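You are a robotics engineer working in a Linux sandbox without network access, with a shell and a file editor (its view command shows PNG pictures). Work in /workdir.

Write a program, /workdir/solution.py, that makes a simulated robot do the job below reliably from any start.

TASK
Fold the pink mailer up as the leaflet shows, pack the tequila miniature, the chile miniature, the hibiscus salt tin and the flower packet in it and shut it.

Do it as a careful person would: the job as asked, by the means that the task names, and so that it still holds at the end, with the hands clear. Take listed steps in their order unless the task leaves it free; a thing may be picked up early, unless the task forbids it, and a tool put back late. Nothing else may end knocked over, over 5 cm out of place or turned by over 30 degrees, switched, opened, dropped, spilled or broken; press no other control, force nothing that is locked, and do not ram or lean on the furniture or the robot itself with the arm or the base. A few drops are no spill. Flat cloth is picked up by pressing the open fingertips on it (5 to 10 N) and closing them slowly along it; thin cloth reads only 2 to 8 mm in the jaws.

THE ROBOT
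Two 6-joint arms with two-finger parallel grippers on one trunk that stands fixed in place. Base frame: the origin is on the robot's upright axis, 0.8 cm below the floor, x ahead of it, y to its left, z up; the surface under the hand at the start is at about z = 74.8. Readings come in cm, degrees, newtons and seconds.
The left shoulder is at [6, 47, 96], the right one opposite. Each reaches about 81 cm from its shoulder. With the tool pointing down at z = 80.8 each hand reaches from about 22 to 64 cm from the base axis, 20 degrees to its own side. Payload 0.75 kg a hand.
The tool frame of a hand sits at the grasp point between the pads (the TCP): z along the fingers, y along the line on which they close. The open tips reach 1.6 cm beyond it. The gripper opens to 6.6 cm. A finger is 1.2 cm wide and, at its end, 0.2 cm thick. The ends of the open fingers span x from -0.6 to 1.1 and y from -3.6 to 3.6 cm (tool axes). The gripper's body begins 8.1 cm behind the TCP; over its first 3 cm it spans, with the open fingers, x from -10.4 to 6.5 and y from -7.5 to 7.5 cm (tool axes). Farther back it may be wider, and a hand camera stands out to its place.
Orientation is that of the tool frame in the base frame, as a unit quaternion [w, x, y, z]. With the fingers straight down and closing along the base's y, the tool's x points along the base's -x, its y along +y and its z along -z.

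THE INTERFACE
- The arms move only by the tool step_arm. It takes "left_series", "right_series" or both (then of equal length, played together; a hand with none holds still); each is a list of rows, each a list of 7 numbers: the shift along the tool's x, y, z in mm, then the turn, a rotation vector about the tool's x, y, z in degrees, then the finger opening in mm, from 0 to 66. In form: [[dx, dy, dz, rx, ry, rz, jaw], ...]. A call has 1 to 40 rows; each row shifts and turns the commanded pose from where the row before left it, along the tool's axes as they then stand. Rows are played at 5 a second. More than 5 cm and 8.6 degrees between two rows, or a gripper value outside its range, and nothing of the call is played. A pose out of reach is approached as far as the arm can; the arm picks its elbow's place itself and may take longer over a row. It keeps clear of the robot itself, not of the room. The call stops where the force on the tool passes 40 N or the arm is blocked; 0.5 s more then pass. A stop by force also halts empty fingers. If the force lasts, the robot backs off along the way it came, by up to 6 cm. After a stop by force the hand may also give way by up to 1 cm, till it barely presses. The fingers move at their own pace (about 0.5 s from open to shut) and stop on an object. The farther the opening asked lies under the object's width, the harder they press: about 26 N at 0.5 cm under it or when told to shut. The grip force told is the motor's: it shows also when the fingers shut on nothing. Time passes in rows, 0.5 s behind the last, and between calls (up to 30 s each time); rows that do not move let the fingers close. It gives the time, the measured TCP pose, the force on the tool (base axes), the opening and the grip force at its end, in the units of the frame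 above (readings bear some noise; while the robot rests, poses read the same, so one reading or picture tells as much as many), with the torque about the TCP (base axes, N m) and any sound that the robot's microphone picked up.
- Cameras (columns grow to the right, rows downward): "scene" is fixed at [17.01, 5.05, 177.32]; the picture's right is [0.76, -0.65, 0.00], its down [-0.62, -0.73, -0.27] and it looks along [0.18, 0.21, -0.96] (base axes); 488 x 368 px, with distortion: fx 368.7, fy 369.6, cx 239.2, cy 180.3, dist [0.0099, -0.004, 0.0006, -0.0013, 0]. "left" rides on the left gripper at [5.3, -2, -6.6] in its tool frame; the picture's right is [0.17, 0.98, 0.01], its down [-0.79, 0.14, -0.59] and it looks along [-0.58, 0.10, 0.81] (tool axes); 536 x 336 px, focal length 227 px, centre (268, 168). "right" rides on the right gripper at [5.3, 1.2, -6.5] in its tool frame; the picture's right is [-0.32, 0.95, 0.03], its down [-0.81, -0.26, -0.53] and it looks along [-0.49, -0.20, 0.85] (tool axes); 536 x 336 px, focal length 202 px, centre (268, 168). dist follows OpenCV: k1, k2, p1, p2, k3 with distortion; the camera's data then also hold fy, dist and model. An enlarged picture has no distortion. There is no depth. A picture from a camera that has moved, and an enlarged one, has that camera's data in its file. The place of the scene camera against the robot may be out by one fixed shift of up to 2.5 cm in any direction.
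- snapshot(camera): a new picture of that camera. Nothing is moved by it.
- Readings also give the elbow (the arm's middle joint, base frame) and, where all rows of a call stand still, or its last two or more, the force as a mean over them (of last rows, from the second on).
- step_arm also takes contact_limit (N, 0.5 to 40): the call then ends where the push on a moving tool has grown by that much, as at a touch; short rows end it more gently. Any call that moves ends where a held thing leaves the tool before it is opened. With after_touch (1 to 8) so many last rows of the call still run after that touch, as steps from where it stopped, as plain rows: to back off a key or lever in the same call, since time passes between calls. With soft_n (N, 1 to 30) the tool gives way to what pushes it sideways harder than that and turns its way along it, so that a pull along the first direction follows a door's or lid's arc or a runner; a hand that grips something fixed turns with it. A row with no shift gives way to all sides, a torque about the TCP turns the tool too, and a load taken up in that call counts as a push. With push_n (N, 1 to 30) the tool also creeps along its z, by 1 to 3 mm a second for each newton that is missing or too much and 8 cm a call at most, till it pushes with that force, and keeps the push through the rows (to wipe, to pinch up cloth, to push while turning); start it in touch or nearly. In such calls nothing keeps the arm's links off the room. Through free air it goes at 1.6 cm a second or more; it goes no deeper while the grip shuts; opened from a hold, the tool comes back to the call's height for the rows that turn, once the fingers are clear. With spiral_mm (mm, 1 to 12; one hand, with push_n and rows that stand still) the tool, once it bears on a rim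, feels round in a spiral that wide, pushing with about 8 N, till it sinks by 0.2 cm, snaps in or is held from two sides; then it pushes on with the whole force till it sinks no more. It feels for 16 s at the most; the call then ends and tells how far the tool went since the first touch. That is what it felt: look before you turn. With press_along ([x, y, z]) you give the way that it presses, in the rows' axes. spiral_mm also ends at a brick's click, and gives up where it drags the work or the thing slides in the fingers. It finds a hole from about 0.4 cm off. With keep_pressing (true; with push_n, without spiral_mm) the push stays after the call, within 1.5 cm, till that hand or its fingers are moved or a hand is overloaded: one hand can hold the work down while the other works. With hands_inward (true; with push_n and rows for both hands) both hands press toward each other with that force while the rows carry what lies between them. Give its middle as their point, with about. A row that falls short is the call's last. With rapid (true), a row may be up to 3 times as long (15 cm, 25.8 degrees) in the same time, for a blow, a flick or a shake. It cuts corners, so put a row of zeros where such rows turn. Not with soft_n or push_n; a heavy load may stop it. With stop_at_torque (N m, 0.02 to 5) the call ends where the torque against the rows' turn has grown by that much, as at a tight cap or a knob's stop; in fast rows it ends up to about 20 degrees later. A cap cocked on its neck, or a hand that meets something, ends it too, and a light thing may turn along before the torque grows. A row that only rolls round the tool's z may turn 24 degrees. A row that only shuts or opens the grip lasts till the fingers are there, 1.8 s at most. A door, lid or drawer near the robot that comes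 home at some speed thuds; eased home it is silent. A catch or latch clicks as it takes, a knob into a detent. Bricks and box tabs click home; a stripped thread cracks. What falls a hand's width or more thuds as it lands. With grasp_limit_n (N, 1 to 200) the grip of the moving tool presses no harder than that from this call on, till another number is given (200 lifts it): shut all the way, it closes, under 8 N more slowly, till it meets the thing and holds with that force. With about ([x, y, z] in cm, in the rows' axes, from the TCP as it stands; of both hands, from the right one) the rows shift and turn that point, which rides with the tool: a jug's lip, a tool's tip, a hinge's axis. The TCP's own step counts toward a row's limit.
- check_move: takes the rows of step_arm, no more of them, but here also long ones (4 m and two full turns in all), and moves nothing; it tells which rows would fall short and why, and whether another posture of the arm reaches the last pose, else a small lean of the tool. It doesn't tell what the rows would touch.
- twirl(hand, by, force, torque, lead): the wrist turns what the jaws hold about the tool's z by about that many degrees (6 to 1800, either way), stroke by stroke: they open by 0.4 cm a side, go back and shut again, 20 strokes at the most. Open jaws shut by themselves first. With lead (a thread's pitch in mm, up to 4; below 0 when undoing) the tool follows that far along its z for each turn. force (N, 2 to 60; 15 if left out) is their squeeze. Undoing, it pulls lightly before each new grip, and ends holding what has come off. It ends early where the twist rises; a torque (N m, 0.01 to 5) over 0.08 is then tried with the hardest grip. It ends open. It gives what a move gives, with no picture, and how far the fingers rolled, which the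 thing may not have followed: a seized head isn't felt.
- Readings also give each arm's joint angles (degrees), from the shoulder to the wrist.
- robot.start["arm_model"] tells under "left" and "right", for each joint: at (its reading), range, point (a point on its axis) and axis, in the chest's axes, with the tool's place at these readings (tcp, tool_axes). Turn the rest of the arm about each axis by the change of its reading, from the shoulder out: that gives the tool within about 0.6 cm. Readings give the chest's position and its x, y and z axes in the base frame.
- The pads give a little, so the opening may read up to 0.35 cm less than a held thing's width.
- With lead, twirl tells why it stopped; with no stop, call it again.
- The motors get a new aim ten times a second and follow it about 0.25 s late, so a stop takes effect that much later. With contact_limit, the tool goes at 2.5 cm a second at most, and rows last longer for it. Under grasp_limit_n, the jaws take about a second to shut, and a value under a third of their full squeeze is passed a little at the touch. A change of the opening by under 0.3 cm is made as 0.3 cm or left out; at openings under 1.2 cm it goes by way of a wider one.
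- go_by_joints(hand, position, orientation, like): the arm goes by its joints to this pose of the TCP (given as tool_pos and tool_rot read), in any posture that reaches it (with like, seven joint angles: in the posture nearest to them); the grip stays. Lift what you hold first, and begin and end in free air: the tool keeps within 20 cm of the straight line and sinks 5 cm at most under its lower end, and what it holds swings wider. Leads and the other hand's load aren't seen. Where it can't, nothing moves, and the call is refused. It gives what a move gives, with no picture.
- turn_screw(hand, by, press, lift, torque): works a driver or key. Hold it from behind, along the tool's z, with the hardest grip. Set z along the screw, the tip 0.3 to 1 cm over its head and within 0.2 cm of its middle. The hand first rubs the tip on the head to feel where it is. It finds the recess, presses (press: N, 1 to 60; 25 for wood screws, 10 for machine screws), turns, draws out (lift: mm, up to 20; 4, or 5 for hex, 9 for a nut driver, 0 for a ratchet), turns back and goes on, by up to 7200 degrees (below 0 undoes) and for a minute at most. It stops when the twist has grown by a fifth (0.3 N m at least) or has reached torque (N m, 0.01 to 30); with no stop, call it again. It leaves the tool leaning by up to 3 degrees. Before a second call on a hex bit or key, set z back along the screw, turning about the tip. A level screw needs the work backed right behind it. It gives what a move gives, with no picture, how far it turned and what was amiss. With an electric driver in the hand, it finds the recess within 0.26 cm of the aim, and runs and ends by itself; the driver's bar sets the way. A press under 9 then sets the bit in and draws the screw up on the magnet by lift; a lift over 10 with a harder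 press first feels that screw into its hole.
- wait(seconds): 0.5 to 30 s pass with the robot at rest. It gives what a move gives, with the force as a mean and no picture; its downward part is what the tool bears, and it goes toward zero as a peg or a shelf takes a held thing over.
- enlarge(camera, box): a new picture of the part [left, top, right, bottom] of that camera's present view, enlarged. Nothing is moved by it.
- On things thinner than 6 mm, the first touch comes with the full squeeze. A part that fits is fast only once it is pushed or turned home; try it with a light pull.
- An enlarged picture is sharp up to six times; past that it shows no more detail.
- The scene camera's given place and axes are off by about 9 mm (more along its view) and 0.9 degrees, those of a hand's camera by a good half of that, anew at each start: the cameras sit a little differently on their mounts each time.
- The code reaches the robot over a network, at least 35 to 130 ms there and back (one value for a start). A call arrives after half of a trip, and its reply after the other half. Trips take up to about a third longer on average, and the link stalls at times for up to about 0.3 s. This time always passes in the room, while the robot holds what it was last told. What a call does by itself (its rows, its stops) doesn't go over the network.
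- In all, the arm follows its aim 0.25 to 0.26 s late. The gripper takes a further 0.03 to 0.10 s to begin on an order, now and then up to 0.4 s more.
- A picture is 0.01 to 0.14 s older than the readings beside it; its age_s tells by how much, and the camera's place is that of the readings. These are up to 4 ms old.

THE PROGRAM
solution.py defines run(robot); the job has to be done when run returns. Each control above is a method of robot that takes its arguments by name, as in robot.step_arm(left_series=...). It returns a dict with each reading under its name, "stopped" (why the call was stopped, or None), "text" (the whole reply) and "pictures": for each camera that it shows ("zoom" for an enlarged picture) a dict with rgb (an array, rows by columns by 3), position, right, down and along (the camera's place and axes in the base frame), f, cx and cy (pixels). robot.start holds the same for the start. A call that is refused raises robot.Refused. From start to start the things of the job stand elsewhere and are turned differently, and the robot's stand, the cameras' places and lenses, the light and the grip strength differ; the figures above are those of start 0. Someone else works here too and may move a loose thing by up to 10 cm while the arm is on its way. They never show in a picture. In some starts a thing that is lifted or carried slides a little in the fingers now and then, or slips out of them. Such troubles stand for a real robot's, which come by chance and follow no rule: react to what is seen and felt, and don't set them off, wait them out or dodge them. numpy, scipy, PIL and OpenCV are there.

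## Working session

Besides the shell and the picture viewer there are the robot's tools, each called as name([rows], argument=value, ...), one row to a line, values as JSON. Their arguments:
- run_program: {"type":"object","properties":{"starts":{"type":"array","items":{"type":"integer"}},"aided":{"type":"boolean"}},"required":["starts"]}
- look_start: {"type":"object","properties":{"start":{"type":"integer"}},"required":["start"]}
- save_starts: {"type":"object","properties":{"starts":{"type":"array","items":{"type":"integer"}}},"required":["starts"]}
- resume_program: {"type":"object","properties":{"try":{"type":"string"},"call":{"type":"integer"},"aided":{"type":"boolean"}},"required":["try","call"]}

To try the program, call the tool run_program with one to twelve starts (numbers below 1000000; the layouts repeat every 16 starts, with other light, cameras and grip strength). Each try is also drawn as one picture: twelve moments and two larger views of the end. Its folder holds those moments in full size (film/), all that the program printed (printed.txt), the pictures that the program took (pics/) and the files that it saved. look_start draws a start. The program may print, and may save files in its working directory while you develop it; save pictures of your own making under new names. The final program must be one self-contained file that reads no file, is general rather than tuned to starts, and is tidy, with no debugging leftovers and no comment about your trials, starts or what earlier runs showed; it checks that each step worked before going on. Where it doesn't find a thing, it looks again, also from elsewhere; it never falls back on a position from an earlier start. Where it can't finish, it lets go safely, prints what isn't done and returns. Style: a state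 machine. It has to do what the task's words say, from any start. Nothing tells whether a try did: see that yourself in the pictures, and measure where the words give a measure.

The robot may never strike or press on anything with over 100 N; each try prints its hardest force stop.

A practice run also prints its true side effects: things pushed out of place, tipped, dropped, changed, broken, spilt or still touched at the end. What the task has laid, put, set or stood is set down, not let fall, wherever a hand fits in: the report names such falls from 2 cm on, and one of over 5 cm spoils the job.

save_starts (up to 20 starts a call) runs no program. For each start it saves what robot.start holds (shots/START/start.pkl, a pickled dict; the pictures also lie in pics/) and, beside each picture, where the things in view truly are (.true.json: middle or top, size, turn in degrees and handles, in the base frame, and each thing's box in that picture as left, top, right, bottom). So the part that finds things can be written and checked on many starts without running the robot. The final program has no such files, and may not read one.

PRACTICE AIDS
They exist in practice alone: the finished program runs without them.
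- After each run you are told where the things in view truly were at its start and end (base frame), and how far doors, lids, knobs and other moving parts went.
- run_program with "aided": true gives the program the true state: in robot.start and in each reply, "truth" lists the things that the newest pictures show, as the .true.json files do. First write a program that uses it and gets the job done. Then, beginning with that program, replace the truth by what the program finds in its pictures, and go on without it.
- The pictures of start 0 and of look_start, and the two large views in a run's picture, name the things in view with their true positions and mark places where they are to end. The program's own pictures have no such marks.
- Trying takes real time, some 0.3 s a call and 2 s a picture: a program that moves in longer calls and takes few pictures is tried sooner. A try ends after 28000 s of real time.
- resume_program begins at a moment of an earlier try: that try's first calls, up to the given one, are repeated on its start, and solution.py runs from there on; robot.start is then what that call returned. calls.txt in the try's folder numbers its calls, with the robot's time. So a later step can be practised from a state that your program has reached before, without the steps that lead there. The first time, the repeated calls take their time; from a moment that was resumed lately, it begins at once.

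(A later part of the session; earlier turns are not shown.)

```bash
cd /workdir && ls -la . src dev && wc -l src/* && cat src/10_geometry.py src/20_arms.py
```

```text
.:
total 108
drwxr-xr-x 11 agent agent  4096 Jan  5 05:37 .
drwxr-xr-x 22 root  root   4096 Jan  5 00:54 ..
drwxr-xr-x  2 agent agent  4096 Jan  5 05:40 __pycache__
drwxr-xr-x  2 agent agent  4096 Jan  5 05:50 dev
-rwxr-xr-x  1 agent agent  1762 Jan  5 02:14 dry.py
-rwxr-xr-x  1 agent agent   263 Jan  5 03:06 mk.sh
drwxr-xr-x  4 agent agent  4096 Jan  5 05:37 old
-rwxr-xr-x  1 agent agent   121 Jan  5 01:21 out.sh
drwxr-xr-x  2 agent agent  4096 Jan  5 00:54 pics
drwxr-xr-x 75 agent agent  4096 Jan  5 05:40 runs
-rwxr-xr-x  1 agent agent  1361 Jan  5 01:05 sheet.py
drwxr-xr-x 18 agent agent  4096 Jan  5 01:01 shots
-rw-r--r--  1 agent agent 47578 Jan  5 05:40 solution.py
drwxr-xr-x  2 agent agent  4096 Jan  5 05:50 src
drwxr-xr-x  3 agent agent  4096 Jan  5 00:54 start0
drwxr-xr-x  2 agent agent  4096 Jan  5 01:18 v

dev:
total 252
drwxr-xr-x  2 agent agent 4096 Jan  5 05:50 .
drwxr-xr-x 11 agent agent 4096 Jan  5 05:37 ..
-rw-r--r--  1 agent agent 1095 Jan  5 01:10 an2.py
-rw-r--r--  1 agent agent 1143 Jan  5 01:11 an3.py
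-rw-r--r--  1 agent agent 1574 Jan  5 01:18 an4.py
-rw-r--r--  1 agent agent 1486 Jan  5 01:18 an5.py
-rw-r--r--  1 agent agent 1421 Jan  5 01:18 an6.py
-rw-r--r--  1 agent agent  922 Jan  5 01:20 an7.py
-rw-r--r--  1 agent agent  325 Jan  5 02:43 an8.py
-rw-r--r--  1 agent agent  437 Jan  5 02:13 an9.py
-rw-r--r--  1 agent agent 3176 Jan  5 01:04 base.py
-rw-r--r--  1 agent agent 1827 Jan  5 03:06 common.py
-rw-r--r--  1 agent agent 1797 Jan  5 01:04 e1.py
-rw-r--r--  1 agent agent  768 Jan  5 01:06 e2.py
-rw-r--r--  1 agent agent 1675 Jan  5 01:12 e3.py
-rw-r--r--  1 agent agent 1029 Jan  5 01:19 e4.py
-rw-r--r--  1 agent agent 5582 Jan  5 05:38 hooks.py
-rw-r--r--  1 agent agent 1899 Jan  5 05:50 lib.py
-rw-r--r--  1 agent agent 4815 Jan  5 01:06 model.py
-rw-r--r--  1 agent agent  915 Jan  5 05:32 plan.py
-rw-r--r--  1 agent agent 1118 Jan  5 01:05 rect.py
-rw-r--r--  1 agent agent 1048 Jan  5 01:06 rect2.py
-rw-r--r--  1 agent agent 1581 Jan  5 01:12 rig2.py
-rw-r--r--  1 agent agent  738 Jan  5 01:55 t1.py
-rw-r--r--  1 agent agent  314 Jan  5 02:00 t2.py
-rw-r--r--  1 agent agent  631 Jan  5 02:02 t3.py
-rw-r--r--  1 agent agent  806 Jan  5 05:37 t4.py
-rw-r--r--  1 agent agent  659 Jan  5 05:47 t5.py
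-rw-r--r--  1 agent agent 1218 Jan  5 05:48 t6.py
-rw-r--r--  1 agent agent 1277 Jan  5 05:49 t7.py
-rw-r--r--  1 agent agent 1110 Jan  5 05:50 t8.py
-rw-r--r--  1 agent agent  661 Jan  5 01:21 x1.py
-rw-r--r--  1 agent agent 1299 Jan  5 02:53 x10.py
-rw-r--r--  1 agent agent  555 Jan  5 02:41 x11.py
-rw-r--r--  1 agent agent  831 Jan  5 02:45 x12.py
-rw-r--r--  1 agent agent 4332 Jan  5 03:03 x13.py
-rw-r--r--  1 agent agent 1043 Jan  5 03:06 x14.py
-rw-r--r--  1 agent agent 2182 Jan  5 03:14 x15.py
-rw-r--r--  1 agent agent 3454 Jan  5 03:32 x16.py
-rw-r--r--  1 agent agent 3209 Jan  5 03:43 x17.py
-rw-r--r--  1 agent agent 3434 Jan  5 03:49 x18.py
-rw-r--r--  1 agent agent 3685 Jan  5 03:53 x19.py
-rw-r--r--  1 agent agent  997 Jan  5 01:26 x2.py
-rw-r--r--  1 agent agent 4301 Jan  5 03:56 x20.py
-rw-r--r--  1 agent agent 2755 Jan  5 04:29 x21.py
-rw-r--r--  1 agent agent 1356 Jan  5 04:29 x22.py
-rw-r--r--  1 agent agent 4653 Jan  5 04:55 x23.py
-rw-r--r--  1 agent agent  516 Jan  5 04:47 x24.py
-rw-r--r--  1 agent agent 4826 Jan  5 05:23 x25.py
-rw-r--r--  1 agent agent 1061 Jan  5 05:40 x26.py
-rw-r--r--  1 agent agent 1063 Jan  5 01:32 x3.py
-rw-r--r--  1 agent agent  970 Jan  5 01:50 x4.py
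-rw-r--r--  1 agent agent  715 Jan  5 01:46 x5.py
-rw-r--r--  1 agent agent 1179 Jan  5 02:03 x6.py
-rw-r--r--  1 agent agent 1098 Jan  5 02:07 x7.py
-rw-r--r--  1 agent agent 1559 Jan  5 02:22 x8.py
-rw-r--r--  1 agent agent 1675 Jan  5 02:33 x9.py

src:
total 72
drwxr-xr-x  2 agent agent 4096 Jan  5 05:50 .
drwxr-xr-x 11 agent agent 4096 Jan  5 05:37 ..
-rw-r--r--  1 agent agent 3424 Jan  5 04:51 10_geometry.py
-rw-r--r--  1 agent agent 9758 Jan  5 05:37 20_arms.py
-rw-r--r--  1 agent agent 4136 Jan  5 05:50 25_mailer.py
-rw-r--r--  1 agent agent 8529 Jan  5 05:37 30_blank.py
-rw-r--r--  1 agent agent 3089 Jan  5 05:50 31_view.py
-rw-r--r--  1 agent agent 2892 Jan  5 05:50 32_room.py
-rw-r--r--  1 agent agent 4634 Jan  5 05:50 34_items.py
-rw-r--r--  1 agent agent 8035 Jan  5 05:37 40_hands.py
-rw-r--r--  1 agent agent 3427 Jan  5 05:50 50_job.py
  127 src/10_geometry.py
  195 src/20_arms.py
   88 src/25_mailer.py
  160 src/30_blank.py
   66 src/31_view.py
   58 src/32_room.py
   79 src/34_items.py
  165 src/40_hands.py
   66 src/50_job.py
 1004 total
import math
import re

import cv2
import numpy as np
from scipy.optimize import least_squares
from scipy.spatial.transform import Rotation

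# ---------------------------------------------------------------- geometry (cm, degrees)

HANDS = ('left', 'right')
X, Y, Z = np.eye(3)
inv = np.linalg.inv
norm = np.linalg.norm


class Trouble(Exception):
    """A step could not be carried out."""


def vec(*v):
    return np.array(v, float)


def unit(v):
    return np.asarray(v, float) / norm(v)


def sin(deg):
    return np.sin(np.radians(deg))


def cos(deg):
    return np.cos(np.radians(deg))


def heading(v):
    return math.degrees(math.atan2(v[1], v[0]))


def wrap(deg, period=360):
    return (deg + period / 2) % period - period / 2


def rot(turn):
    """Rotation matrix of a rotation vector."""
    return cv2.Rodrigues(np.radians(np.asarray(turn, float)))[0]


def turn_of(R):
    return np.degrees(Rotation.from_matrix(R).as_rotvec())


def pose(p=(0, 0, 0), R=np.eye(3)):
    T = np.eye(4)
    T[:3, :3], T[:3, 3] = R, p
    return T


def flat_pose(x, y, z, yaw):
    return pose((x, y, z), rot(Z * yaw))


def twist(x):
    return pose(x[:3], rot(x[3:6]))


def untwist(T):
    return np.r_[T[:3, 3], turn_of(T[:3, :3])]


def apply(T, points):
    return np.asarray(points, float) @ T[:3, :3].T + T[:3, 3]


def shifted(T, by):
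    return pose(T[:3, 3] + by, T[:3, :3])


def between(A, B, step, turn):
    """Poses after A up to B, at most step cm and turn degrees apart."""
    d, w = B[:3, 3] - A[:3, 3], turn_of(A[:3, :3].T @ B[:3, :3])
    n = max(1, math.ceil(norm(d) / step), math.ceil(norm(w) / turn))
    return [pose(A[:3, 3] + d * t, A[:3, :3] @ rot(w * t)) for t in np.arange(1, n + 1) / n]


def orthonormal(M):
    u, _, v = np.linalg.svd(M)
    return u @ v


class Chain:
    """Kinematics of one arm, from its six joints to the point between the fingertips."""

    USED = [0, 1, 3, 4, 5, 6]
    TIP = pose((0.25, 0, 1.6))

    def __init__(self, model, chest):
        self.at = np.array(model['at'])[self.USED]
        self.low, self.high = (np.array(model['range'])[self.USED] + [3, -3]).T
        self.points = np.array(model['point'])[self.USED] + chest
        self.axes = np.array([unit(a) for a in np.array(model['axis'])[self.USED]])
        self.end = pose(model['tcp'] + chest, orthonormal(np.array(model['tool_axes']).T)) @ self.TIP

    def links(self, q):
        R, p, axes, points = np.eye(3), np.zeros(3), [], []
        for axis, point, angle in zip(self.axes, self.points, q - self.at):
            axes.append(R @ axis)
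            points.append(R @ point + p)
            R = R @ rot(axis * angle)
            p = points[-1] - R @ point
        return pose(p, R) @ self.end, np.array(axes), np.array(points)

    def fk(self, q):
        return self.links(q)[0]

    def ik(self, T, q):
        """Joint angles near q that reach T, and what they miss it by."""
        for _ in range(30):
            F, axes, points = self.links(q)
            miss = np.r_[T[:3, 3] - F[:3, 3], 20 * cv2.Rodrigues(T[:3, :3] @ F[:3, :3].T)[0][:, 0]]
            if norm(miss) < 0.005:
                break
            J = np.vstack([np.cross(axes, F[:3, 3] - points).T, 20 * axes.T])
            step = np.degrees(J.T @ np.linalg.solve(J @ J.T + 0.2 * np.eye(6), miss))
            q = np.clip(q + step * min(1, 25 / abs(step).max()), self.low, self.high)
        return q, norm(miss)


# ---------------------------------------------------------------- the arms

DOWN = np.diag([-1.0, 1.0, -1.0])
FREE = np.zeros(3)
STIFFNESS = vec(65, 350, 300, 50, 70, 15)    # N m per radian
REST = {'left': vec(8, -15, 105, 0, 88, 0), 'right': vec(52, -15, 100, 0, 88, 0)}

# Balls (x, y, z, radius) that fill a finger and the rest of a hand, from the point between the fingertips.
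FINGER = np.array([(side * x, y, z, r) for side in (-1, 1) for x, y, z, r in (
    (0.3, 0.2, -0.3, 0.3), (0.5, 0.4, -1.2, 0.5), (0.75, 0.7, -2.5, 0.7), (1.1, 1.1, -4.1, 0.9), (1.5, 1.4, -6, 1.1), (1.8, 1.3, -8, 1.3))])
PALM = np.array([(x, y, -11.2, 1.7) for x in (-1.9, 1.6) for y in (-6, -3, 0, 3, 6)]
                + [(-5, 0, -14, 2), (-8.4, 0, -13, 2.7), (-10.2, 0, -14.8, 2.6), (0, 0, -15, 3.6), (0, 0, -18.5, 3.2)])
LENS = np.array([(0, 0, -0.5, 1.4), (-0.5, 0, -3, 1.8)])
LIMBS = 12                                                  # balls along the forearm and the upper arm
STEM = vec(10, 9, 7, 6, 5.5, 5.5, 5.5, 5.5, 5.5, 5.5)       # radii of balls from the arm's foot to its elbow


class Arm:
    """One arm: its calibration, what it was last told and where it is."""

    def __init__(self, hand, start):
        self.hand = hand
        self.side = -1 if hand == 'left' else 1
        self.chain = Chain(start['arm_model'][hand], np.array(start['chest position']))
        self.shoulder = self.chain.points[1]
        self.offset = np.zeros(6)                             # true joint angles less read ones
        self.mount_error = np.zeros(6)
        self.play = vec(0.25, 0.62, 0.42, 0.22, 0.15, 0.3)    # how far friction holds a joint back
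        self.bias = vec(0, -0.3, 0.05, 0.1, -0.1, -0.05)      # how far it sags
        self.lead = np.zeros(6)                               # share of the play taken up, -1 to 1
        self.push = FREE
        self.jaw = 6.6
        self.read(start)
        self.mount = inv(self.chain.fk(self.q)) @ camera_pose(start['pictures'][hand])
        self.resync()

    def read(self, reply):
        w, x, y, z = reply[self.hand + '_tool_rot']
        self.reading = pose(reply[self.hand + '_tool_pos'], Rotation.from_quat([x, y, z, w]).as_matrix())
        self.q = self.chain.ik(self.reading @ Chain.TIP, np.array(reply[self.hand + '_joint angles'])[Chain.USED])[0]
        self.opening = reply[self.hand + '_opening']
        self.force = np.array(reply[self.hand + '_contact_force'])

    def resync(self):
        self.told, self.goal = self.reading, self.q + self.offset
        self.lead, self.push = np.zeros(6), FREE

    @property
    def tip(self):
        return self.chain.fk(self.q + self.offset)

    @property
    def aim(self):
        return self.chain.fk(self.goal)

    def camera(self, picture, q=None):
        q = self.q if q is None else q
        return self.chain.fk(q + self.offset) @ inv(self.chain.fk(q)) @ camera_pose(picture) @ twist(self.mount_error)

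    def balls(self, q, jaw):
        """Centres and radii of balls that fill the fingers, the hand and the arm."""
        F, _, joints = self.chain.links(q)
        finger = FINGER + [0, jaw / 2, 0, 0]
        hand = np.vstack([finger, finger * [1, -1, 1, 1], PALM, LENS + [*self.mount[:3, 3], 0]])
        limbs = np.vstack([np.linspace(joints[4], joints[2], 8), np.linspace(joints[2], joints[1], 7)[1:5]])
        return np.vstack([apply(F, hand[:, :3]), limbs]), np.r_[hand[:, 3], np.full(len(limbs), 3.4)]

    def stem(self, q):
        return np.vstack([self.shoulder - 12 * Z, self.shoulder - 7 * Z, np.linspace(self.shoulder, self.chain.links(q)[2][2], 8)])

    def strain(self, q):
        """How far beyond q the joints must be told to go for the tip to push with self.push."""
        F, axes, points = self.chain.links(q)
        return np.degrees(np.cross(axes, F[:3, 3] - points) @ self.push / 100 / STIFFNESS)

    def solve(self, T):
        """Joint angles for T with the elbow up and the wrist bent its usual way, or None."""
        q = vec(self.side * heading(T[:3, 3] - 21 * T[:3, 2] - self.shoulder), 20, 90, 0, 60, 0)
        for forearm in (0, 100, -100):
            q[3], q[5] = forearm, 0
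            roll = np.clip(self.side * heading(self.chain.fk(q)[:3, :3].T @ T[:3, 0]), -160, 160)
            for q[5] in (roll, -roll):
                solution, miss = self.chain.ik(T, q)
                if miss < 0.05 and solution[4] > 0:
                    return solution
        return None

    def line(self, poses, jaw=None, step=1.0, turn=6.0, after=None, push=FREE):
        """Rows (joint angles, opening, push) that take the tip straight from pose to pose."""
        q, opening = after[-1][:2] if after else (self.goal, self.jaw)
        rows, at = list(after or []), self.chain.fk(q)
        for T in poses:
            for S in between(at, T, step, turn):
                q, miss = self.chain.ik(S, q)
                if miss > 0.3:
                    raise Trouble('the %s hand cannot reach %s' % (self.hand, np.round(S[:3, 3], 1)))
                rows.append((q, opening if jaw is None else jaw, push))
            at = T
        return rows

    def swing(self, q, jaw=None, after=None):
        """Rows that take the joints evenly to q."""
        q0, opening = after[-1][:2] if after else (self.goal, self.jaw)
        marks = [self.chain.fk(q0 + (q - q0) * t) for t in np.linspace(0, 1, 9)]
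        steps = np.array([untwist(inv(a) @ b) for a, b in zip(marks, marks[1:])])
        n = max(1, math.ceil(8 * max(norm(steps[:, :3], axis=1).max() / 3, norm(steps[:, 3:], axis=1).max() / 7.5)))
        return list(after or []) + [(q0 + (q - q0) * t, opening if jaw is None else jaw, FREE) for t in np.arange(1, n + 1) / n]

    def targets(self, rows):
        """The poses to ask for so that friction and sag leave the joints on the rows."""
        out = []
        for q, jaw, push in rows:
            self.lead = np.clip(self.lead + 5 * (q - self.goal) / self.play, np.minimum(-1, self.lead), np.maximum(1, self.lead))
            self.goal, self.jaw, self.push = q, jaw, push
            out.append((self.chain.fk(q - self.offset + self.bias + self.lead * self.play + self.strain(q)) @ inv(Chain.TIP), jaw))
        return out


def row(step, jaw):
    return [float(v) for v in (*step[:3] * 10, *step[3:], min(66, max(0, jaw * 10)))]


class Body:
    """Both arms and the link to the robot."""

    def __init__(self, robot):
        self.robot = robot
        self.left, self.right = self.arms = [Arm(hand, robot.start) for hand in HANDS]
        self.heard = ''

    def take(self, reply):
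        for arm in self.arms:
            arm.read(reply)
        self.heard += reply['text']

    def play(self, plan, carrying=False, **options):
        """Play {arm: rows} together."""
        count = max(len(rows) for rows in plan.values())
        targets = {arm: arm.targets(plan[arm] + plan[arm][-1:] * (count - len(plan[arm]))) if arm in plan else [(arm.told, arm.jaw)] * count
                   for arm in self.arms}
        moving, done = list(plan), 0
        while done < count:
            series, ends = {arm: [] for arm in moving}, []
            for i in range(done, count):
                parts = max(len(between(arm.told, targets[arm][i][0], 4.8, 8.4)) for arm in moving)
                if len(ends) + parts > 40:
                    break
                ends += [i] * (parts - 1) + [i + 1]
                for arm in moving:
                    T, jaw = targets[arm][i]
                    for left in range(parts, 0, -1):
                        step = untwist(inv(arm.told) @ T) / left
                        arm.told = arm.told @ twist(step)
                        series[arm].append(row(step, jaw))
            reply = self.robot.step_arm(**{arm.hand + '_series': rows for arm, rows in series.items()}, **options)
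            self.take(reply)
            stop, done = reply['stopped'], ends[-1]
            if stop and 'left the tool' in stop and not carrying:
                moving, done = self.arms, max(0, ends[int(re.search(r'row (\d+)', reply['text'])[1]) - 1] - 1)
                for arm in self.arms:
                    arm.told = arm.reading
            elif stop or 'out of reach' in reply['text']:
                for arm in self.arms:
                    arm.resync()
                raise Trouble(stop or 'a pose is out of reach')

    def allows(self, arm, *poses):
        """Whether the robot would take the tip straight through these poses."""
        ends = [arm.told] + [arm.chain.fk(q - arm.offset) @ inv(Chain.TIP) for q, _, _ in arm.line(poses, step=3, turn=15)]
        rows = [row(untwist(inv(a) @ b), arm.jaw) for a, b in zip(ends, ends[1:])]
        return 'fall short' not in self.robot.check_move(**{arm.hand + '_series': rows})['text']

    def move(self, arm, *poses, jaw=None, step=1.0, turn=6.0, push=FREE, **options):
        self.play({arm: arm.line(poses, jaw, step, turn, push=push)}, **options)

    def grip(self, arm, jaw, **options):
        self.play({arm: [(arm.goal, jaw, arm.push)] * 2}, **options)

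    def settle(self, arm):
        """In free air: make good what friction has kept the joints from doing."""
        for _ in range(3):
            if norm(arm.tip[:3, 3] - arm.aim[:3, 3]) < 0.15:
                break
            miss = (arm.goal - arm.offset - arm.q) / arm.play
            onward = np.clip(arm.lead + 0.8 * miss, -1.8, 1.8)
            arm.lead = np.where(miss * arm.lead > 0, onward, np.clip(arm.lead + 5 * miss, -1, 1))
            self.play({arm: [(arm.goal, arm.jaw, FREE)]})

    def rest(self, *arms):
        self.play({arm: arm.swing(REST[arm.hand]) for arm in arms or self.arms})

    def picture(self, camera):
        return self.robot.snapshot(camera=camera)['pictures'][camera]
```

```bash
cd /workdir && cat src/25_mailer.py src/30_blank.py src/31_view.py
```

```text
# ---------------------------------------------------------------- the mailer
# Mailer frame: origin on the middle of the floor's upper face, x to the right wall, y to the lid, z up.

CARD = 0.3


class Panel:
    """A flat part of the blank, creased to its parent at `crease` cm along `way` from the floor's middle."""

    def __init__(self, parent, way, crease, corners):
        self.parent, self.way = parent, way
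        self.pivot, self.axis = crease * way - CARD / 2 * Z, np.cross(way, Z)
        self.corners = np.array(corners, float)
        if cv2.contourArea(self.corners.astype(np.float32), oriented=True) < 0:
            self.corners = self.corners[::-1]
        hull = cv2.convexHull(self.corners.astype(np.float32))[:, 0].astype(float)
        sides = np.roll(hull, -1, 0) - hull
        self.normals = sides[:, ::-1] * [1, -1] / norm(sides, axis=1)[:, None]
        self.limits = (self.normals * hull).sum(1)
        self.solid = np.array([(*corner, z) for z in (0, -CARD) for corner in hull])

    def fold(self, angle):
        R = rot(self.axis * angle)
        return pose(self.pivot - R @ self.pivot, R)

    def beside(self, points):
        """How far outside the panel's outline points lie; below 0 inside it."""
        return (points[..., :2] @ self.normals.T - self.limits).max(-1)


def cut_blank():
    def across(half):
        return half + [(-x, y) for x, y in half[::-1] if x]

    def along(half):
        return half + [(x, -y) for x, y in half[::-1]]

    panels = {
        'floor': Panel(None, X, 0, across([(9.87, -5.9), (9.87, 5.9)])),
        'front wall': Panel('floor', -Y, 5.9, across([(0, -10.97), (0.55, -11.12), (0.97, -11.55), (1.12, -12.08), (9.6, -12.08), (9.6, -5.9)])),
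        'back wall': Panel('floor', Y, 5.9, across([(9.6, 5.9), (9.6, 12.1)])),
        'lid': Panel('back wall', Y, 11.98, across([(8.8, 11.98), (8.8, 23.55)])),
        'tuck flap': Panel('lid', Y, 23.46, across([(8.33, 23.46), (8.33, 27), (8.15, 27.9), (7.6, 28.6), (7.1, 28.95), (6.2, 29.2)]))}
    ear = np.array([(9.5, 6.3), (14.72, 6.3), (15.1, 6.7), (15.1, 10.3), (12.58, 11.72), (9.5, 11.9)])
    wing = [(8.7, 12.43), (9.65, 12.58), (10.3, 12.87), (11.38, 13.63), (12.3, 14.62), (13.22, 15.92), (14.02, 17.27), (14.02, 21.15), (8.7, 23.1)]
    inner = along([(22.7, 1.95), (23, 2.2), (23, 4.08), (22.7, 4.32), (22.7, 5.37), (16.62, 5.66)])
    for hand, side in zip(HANDS, (-1, 1)):
        for name, parent, crease, corners in (
                ('front ear', 'front wall', 9.5, ear * [1, -1]), ('back ear', 'back wall', 9.5, ear), ('lid wing', 'lid', 8.7, wing),
                ('outer wall', 'floor', 9.87, along([(16.05, 6.1), (9.87, 6.1)])),
                ('wall top', hand + ' outer wall', 15.93, along([(16.7, 5.67), (15.93, 5.67)])),
                ('inner wall', hand + ' wall top', 16.62, inner)):
            panels[hand + ' ' + name] = Panel(parent, side * X, crease, np.array(corners) * [side, 1])
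    return panels


PANELS = cut_blank()


class Mailer:
    """Where the mailer lies and how far each crease is bent."""

    def __init__(self, place, angles=None):
        self.place = place
        self.angles = {**dict.fromkeys(PANELS, 0.0), **(angles or {})}
        self.frames = {None: place}
        for name, panel in PANELS.items():
            self.frames[name] = self.frames[panel.parent] @ panel.fold(self.angles[name])
        del self.frames[None]
        self.inverses = inv(np.array(list(self.frames.values())))

    def moved(self, place):
        return Mailer(place, self.angles)

    def bent(self, angles):
        return Mailer(self.place, {**self.angles, **angles})

    def local(self, points):
        """The points in each panel's own flat frame."""
        return points @ self.inverses[:, :3, :3].transpose(0, 2, 1) + self.inverses[:, None, :3, 3]

    def distances(self, points):
        """From each panel to each point."""
        local = self.local(points)
        beside = np.array([panel.beside(p) for panel, p in zip(PANELS.values(), local)])
        return np.hypot(np.maximum(beside, 0), np.maximum(abs(local[..., 2] + CARD / 2) - CARD / 2, 0))


# ---------------------------------------------------------------- the flat blank

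HALF_OUTLINE = [
    (0, -10.97), (0.55, -11.12), (0.97, -11.55), (1.12, -12.08), (9.6, -12.08), (9.6, -11.9), (12.58, -11.72),
    (15.1, -10.3), (15.1, -6.7), (14.72, -6.3), (14.72, -6.1), (16.15, -6.1), (16.15, -5.68), (22.7, -5.37),
    (22.7, -4.32), (23, -4.08), (23, -2.2), (22.7, -1.95), (22.7, 1.95), (23, 2.2), (23, 4.08), (22.7, 4.32),
    (22.7, 5.37), (16.15, 5.68), (16.15, 6.1), (14.72, 6.1), (14.72, 6.3), (15.1, 6.7), (15.1, 10.3),
    (12.58, 11.72), (9.6, 11.9), (9.6, 12.18), (8.85, 12.18), (8.85, 12.45), (9.65, 12.58), (10.3, 12.87),
    (11.38, 13.63), (12.3, 14.62), (13.22, 15.92), (14.02, 17.27), (14.02, 21.15), (8.85, 23.05), (8.85, 23.7),
    (8.33, 23.7), (8.33, 27), (8.15, 27.9), (7.6, 28.6), (7.1, 28.95), (6.2, 29.2)]
OUTLINE = np.array(HALF_OUTLINE + [(-x, y) for x, y in HALF_OUTLINE[:0:-1]])
SLOTS = [vec(x, y) + [(-0.23, -1.25), (-0.23, 1.25), (0.23, 1.25), (0.23, -1.25)]
         for x in (-9.27, 9.27) for y in (-3.13, 3.13)]


def rim(loops, step=0.5):
    """Points along closed polygons, with their outward normals."""
    points, normals = [], []
    for loop in loops:
        for a, b in zip(loop, np.roll(loop, -1, 0)):
            length = norm(b - a)
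            if length > 0.55:
                n = max(1, int(length / step))
                points += [(*(a + (b - a) * t), 0) for t in (np.arange(n) + 0.5) / n]
                normals += [((b - a)[1] / length, (a - b)[0] / length, 0)] * n
    return np.array(points), np.array(normals)


RIM, RIM_NORMALS = rim([OUTLINE] + SLOTS)


def camera_pose(picture):
    return pose(picture['position'], orthonormal(np.column_stack([picture[k] for k in ('right', 'down', 'along')])))


def pixels(picture, points):
    """Array coordinates (column, row) of points given in the camera's frame."""
    depth = np.maximum(points[..., 2], 1e-2)
    x, y = points[..., 0] / depth, points[..., 1] / depth
    if 'dist' in picture:
        k1, k2, p1, p2, k3 = picture['dist']
        x, y = np.clip(x, -3, 3), np.clip(y, -3, 3)
        r = np.minimum(x * x + y * y, 2)
        x, y = x * k + 2 * p1 * x * y + p2 * (r + 2 * x * x), y * k + p1 * (r + 2 * y * y) + 2 * p2 * x * y
    return np.stack([picture['cx'] - 0.5 + picture['f'] * x, picture['cy'] - 0.5 + picture.get('fy', picture['f']) * y], -1)


def sample(image, at):
    at = np.clip(at, -1e4, 1e4).astype(np.float32)
    return cv2.remap(image, at[..., 0], at[..., 1], cv2.INTER_LINEAR)


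def smooth(picture, sigma=0.7):
    return cv2.GaussianBlur(picture['rgb'].astype(np.float32), (0, 0), sigma)


def search_blank(picture, camera, level, near=None):
    """Rough pose of the flat blank: its outline matched against the picture laid flat on the table."""
    image = smooth(picture, 1.2)
    redness = (image[..., 0] - image[..., 1]) / (image[..., 0] + image[..., 1] + 10)
    evidence = ((redness > 0.11) & (image[..., 0] > 75)).astype(np.float32) - ((redness < 0.02) & (image[..., 1] > 35))
    centre, reach, yaws = vec(40, 15), 60, np.arange(0, 360, 4)
    if near is not None:
        centre, reach, yaws = near[:2, 3], 32 + 14, heading(near[:3, 0]) + np.arange(-24, 25, 3)
    ticks = np.arange(-reach, reach + 1.0)
    grid = np.stack([*np.meshgrid(ticks + centre[0], ticks + centre[1]), np.full((len(ticks),) * 2, level)], -1)
    plan = sample(evidence, pixels(picture, apply(inv(camera), grid)))
    best = (-np.inf, None)
    for yaw in yaws:
        shape = np.zeros((65, 65), np.float32)
        cv2.fillPoly(shape, [np.round((OUTLINE @ rot(Z * yaw)[:2, :2].T + 32) * 16).astype(np.int32)], 1, shift=4)
        shape = 2 * shape - cv2.dilate(shape, np.ones((9, 9)))
        _, score, _, at = cv2.minMaxLoc(cv2.matchTemplate(plan, shape, cv2.TM_CCORR))
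        if score > best[0]:
            best = (score, flat_pose(*(centre + at + 32 - reach), level, yaw))
    return best[1]


def fit_blank(picture, T, reaches=(20, 12, 7, 4, 3)):
    """Refine T, the flat blank's pose in the camera's frame, on its rim.

    Gives the pose, how many rim points agree with it, and the information matrix of the pose."""
    image = smooth(picture)
    red, green = image[..., 0] - image[..., 1], image[..., 1].copy()
    size = vec(*red.shape[::-1])
    for reach in reaches:
        at = pixels(picture, apply(T, RIM))
        along = pixels(picture, apply(T, RIM + 0.05 * np.cross(Z, RIM_NORMALS))) - at
        out = pixels(picture, apply(T, RIM + 0.05 * RIM_NORMALS)) - at
        normal = along[:, ::-1] * [1, -1] / (norm(along, axis=1)[:, None] + 1e-9)
        normal *= np.sign((normal * out).sum(1))[:, None]
        ticks = np.arange(-reach - 3, reach + 3.1, 0.5)
        probes = at[:, None] + ticks[None, :, None] * normal[:, None]
        r, g = sample(red, probes), sample(green, probes)
        ticks, drop = ticks[6:-6], np.maximum(r[:, 4:-8] - r[:, 8:-4], 0)
        inside = ((probes[:, 6:-6] > 4) & (probes[:, 6:-6] < size - 5)).all(-1)
        strength = drop * (r[:, 12:] < 8) * (r[:, :-12] > 20) * (g[:, 12:] > 30) * inside
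        peak = np.argmax(strength * np.exp(-0.5 * (ticks / reach) ** 2), 1)
        seen = (strength[np.arange(len(peak)), peak] > 10) & (apply(T, RIM)[:, 2] > 3)
        if seen.sum() < 25:
            return T, 0, np.zeros((6, 6))
        window = np.clip(peak[:, None] + np.arange(-3, 4), 0, len(ticks) - 1)
        weight = np.take_along_axis(drop, window, 1) ** 2 + 1e-9
        found = (at + normal * ((weight * ticks[window]).sum(1) / weight.sum(1))[:, None])[seen]

        def misses(x):
            return np.r_[((pixels(picture, apply(T @ twist(x), RIM[seen])) - found) * normal[seen]).sum(1), 0.03 * x]

        fit = least_squares(misses, np.zeros(6), loss='cauchy', f_scale=max(0.5, reach / 6), max_nfev=15)
        T = T @ twist(fit.x)
    return T, int((abs(fit.fun[:-6]) < 0.5).sum()), fit.jac.T @ fit.jac


def viewpoints(arm, picture, blank, count, clear):
    """Varied postures from which the hand's camera sees much of the blank's rim."""
    rng, options = np.random.default_rng(1), []
    rows, columns = picture['rgb'].shape[:2]
    for _ in range(1500):
        p = vec(rng.uniform(28, 44), rng.uniform(0, 32) if arm.side < 0 else rng.uniform(-14, 14), blank[2, 3] + rng.uniform(7, 20))
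        R = rot(Z * heading(p - arm.shoulder)) @ rot(X * rng.uniform(-35, 35)) @ rot(Y * rng.uniform(-40, 15)) @ DOWN @ rot(Z * rng.uniform(-160, 160))
        at = pixels(picture, apply(inv(pose(p, R) @ arm.mount) @ blank, RIM))
        if ((at > 10) & (at < [columns - 10, rows / 2])).all(1).sum() > 95:
            q = arm.solve(pose(p, R))
            if q is not None and q[4] > 20 and q[2] > 25 and abs(q[3]) < 65 and abs(q[5]) < 165 and clear(q):
                options.append(q)
                if len(options) == 80:
                    break
    if len(options) < count:
        raise Trouble('the %s hand cannot look at the mailer' % arm.hand)
    options = np.array(options)
    scaled = options / options.std(0)
    chosen = [int(np.argmin(options[:, 5]))]
    while len(chosen) < count:
        chosen.append(int(np.argmax(norm(scaled[:, None] - scaled[chosen], axis=2).min(1))))
    return sorted(options[chosen], key=lambda q: q[5])


def calibrate(arms, views, blank):
    """Joint offsets, camera mounts and the blank's pose from views (arm, q, picture, pose seen, information)."""
    floor = np.diag(vec(0.04, 0.04, 0.04, 0.05, 0.05, 0.05) ** 2)
    weights = [np.linalg.cholesky(inv(inv(info + 1e-6 * np.eye(6)) + floor)).T for *_, info in views]
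    spread = np.r_[np.tile([1.5, 0.6, 0.6, 3.5, 1.5, 3.5, 0.4, 0.4, 0.6, 0.3, 0.3, 0.3], 2), 5, 5, 2, 10]

    def misses(x):
        for arm, part in zip(arms, (x[:12], x[12:24])):
            arm.offset, arm.mount_error = part[:6].copy(), part[6:].copy()
        B = blank @ flat_pose(*x[24:])
        return np.concatenate([W @ untwist(inv(arm.camera(picture, q) @ seen) @ B)
                               for (arm, q, picture, seen, _), W in zip(views, weights)] + [x / spread])

    before = [arm.offset for arm in arms]
    start = np.concatenate([np.r_[arm.offset, arm.mount_error] for arm in arms] + [np.zeros(4)])
    fit = least_squares(misses, start, loss='soft_l1', f_scale=2, x_scale=spread, max_nfev=25)
    worst = abs(misses(fit.x)[:-28]).reshape(-1, 6).max(1)
    for arm, offset in zip(arms, before):
        arm.goal = arm.goal + arm.offset - offset
    return blank @ flat_pose(*fit.x[24:]), worst


# ---------------------------------------------------------------- pictures

CARD_REDNESS = 0.55


def tones(rgb):
    """Brightness, redness and blueness, as logarithms."""
    return np.log(rgb + 5) @ np.array([[0.13, 1, 0], [0.14, -1, -1], [0.13, 0, 1]], np.float32)


def table_tone(pictures_and_poses):
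    """A camera's tone of the table round the flat blank."""
    ring = []
    for picture, T in pictures_and_poses:
        inner, outer = (sample(smooth(picture), pixels(picture, apply(T, RIM + by * RIM_NORMALS))[None])[0] for by in (-0.7, 1.2))
        ring += list(tones(outer)[((tones(inner) - tones(outer))[:, 1] > 0.42) & (outer.min(1) > 20)])
    return np.median(ring, 0)


class View:
    """A picture with its camera's true pose, its tones against the table's, and the robot as it then stood."""

    def __init__(self, picture, camera, table, centres, radii):
        self.picture, self.eye, self.inverse = picture, camera[:3, 3], inv(camera)
        self.size = vec(*picture['rgb'].shape[1::-1])
        self.image = smooth(picture)
        self.tones = tones(self.image) - table
        self.neutral = math.exp(table[1] + 0.25)
        apart = norm(centres - self.eye, axis=1) > radii + 1.3
        self.centres, self.radii = centres[apart] - self.eye, radii[apart]

    def pixels(self, points):
        return pixels(self.picture, apply(self.inverse, points))

    def shows(self, points):
        """Which of the points lie in the picture and not behind the robot."""
        at = self.pixels(points)
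        shown = ((at > 3) & (at < self.size - 4)).all(-1) & (apply(self.inverse, points)[..., 2] > 1.5)
        rays = points[shown] - self.eye
        depth = norm(rays, axis=1)
        along = ((rays / depth[:, None]) @ self.centres.T).astype(np.float32)
        grazing = np.sqrt((self.centres ** 2).sum(1) - (1.1 * self.radii + 0.1) ** 2)
        crossings = np.sort((np.array(Room.TRUNK)[:, None] - self.eye) / (rays + 1e-9), 0)
        enter, leave = crossings[0].max(1), crossings[1].min(1)
        shown[shown] = ~((along > grazing) & (along < depth[:, None] + self.radii)).any(1) & ~((enter < leave) & (leave > 0) & (enter < 1))
        return shown

    def shadow(self, box, shrink=1, names=PANELS):
        """The pixels that the mailer covers."""
        mask = np.zeros(np.ceil(self.size[::-1] / shrink).astype(int), np.uint8)
        for name in names:
            corners = apply(self.inverse @ box.frames[name], PANELS[name].solid)
            ahead = corners[:, 2] > 1
            if not ahead.all():
                a, b = corners[ahead][:, None], corners[~ahead][None]
                corners = np.vstack([corners[ahead], (a + (b - a) * ((a[..., 2:] - 1) / (a - b)[..., 2:])).reshape(-1, 3)])
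            if len(corners):
                at = (pixels(self.picture, corners) + 0.5) / shrink - 0.5
                cv2.fillConvexPoly(mask, cv2.convexHull(np.round(at * 8).astype(np.int32)), 1, shift=3)
        return mask


def lattice(xs, ys, z):
    return np.stack([*np.meshgrid(xs, ys, indexing='ij'), np.full((len(xs), len(ys)), z)], -1)
```

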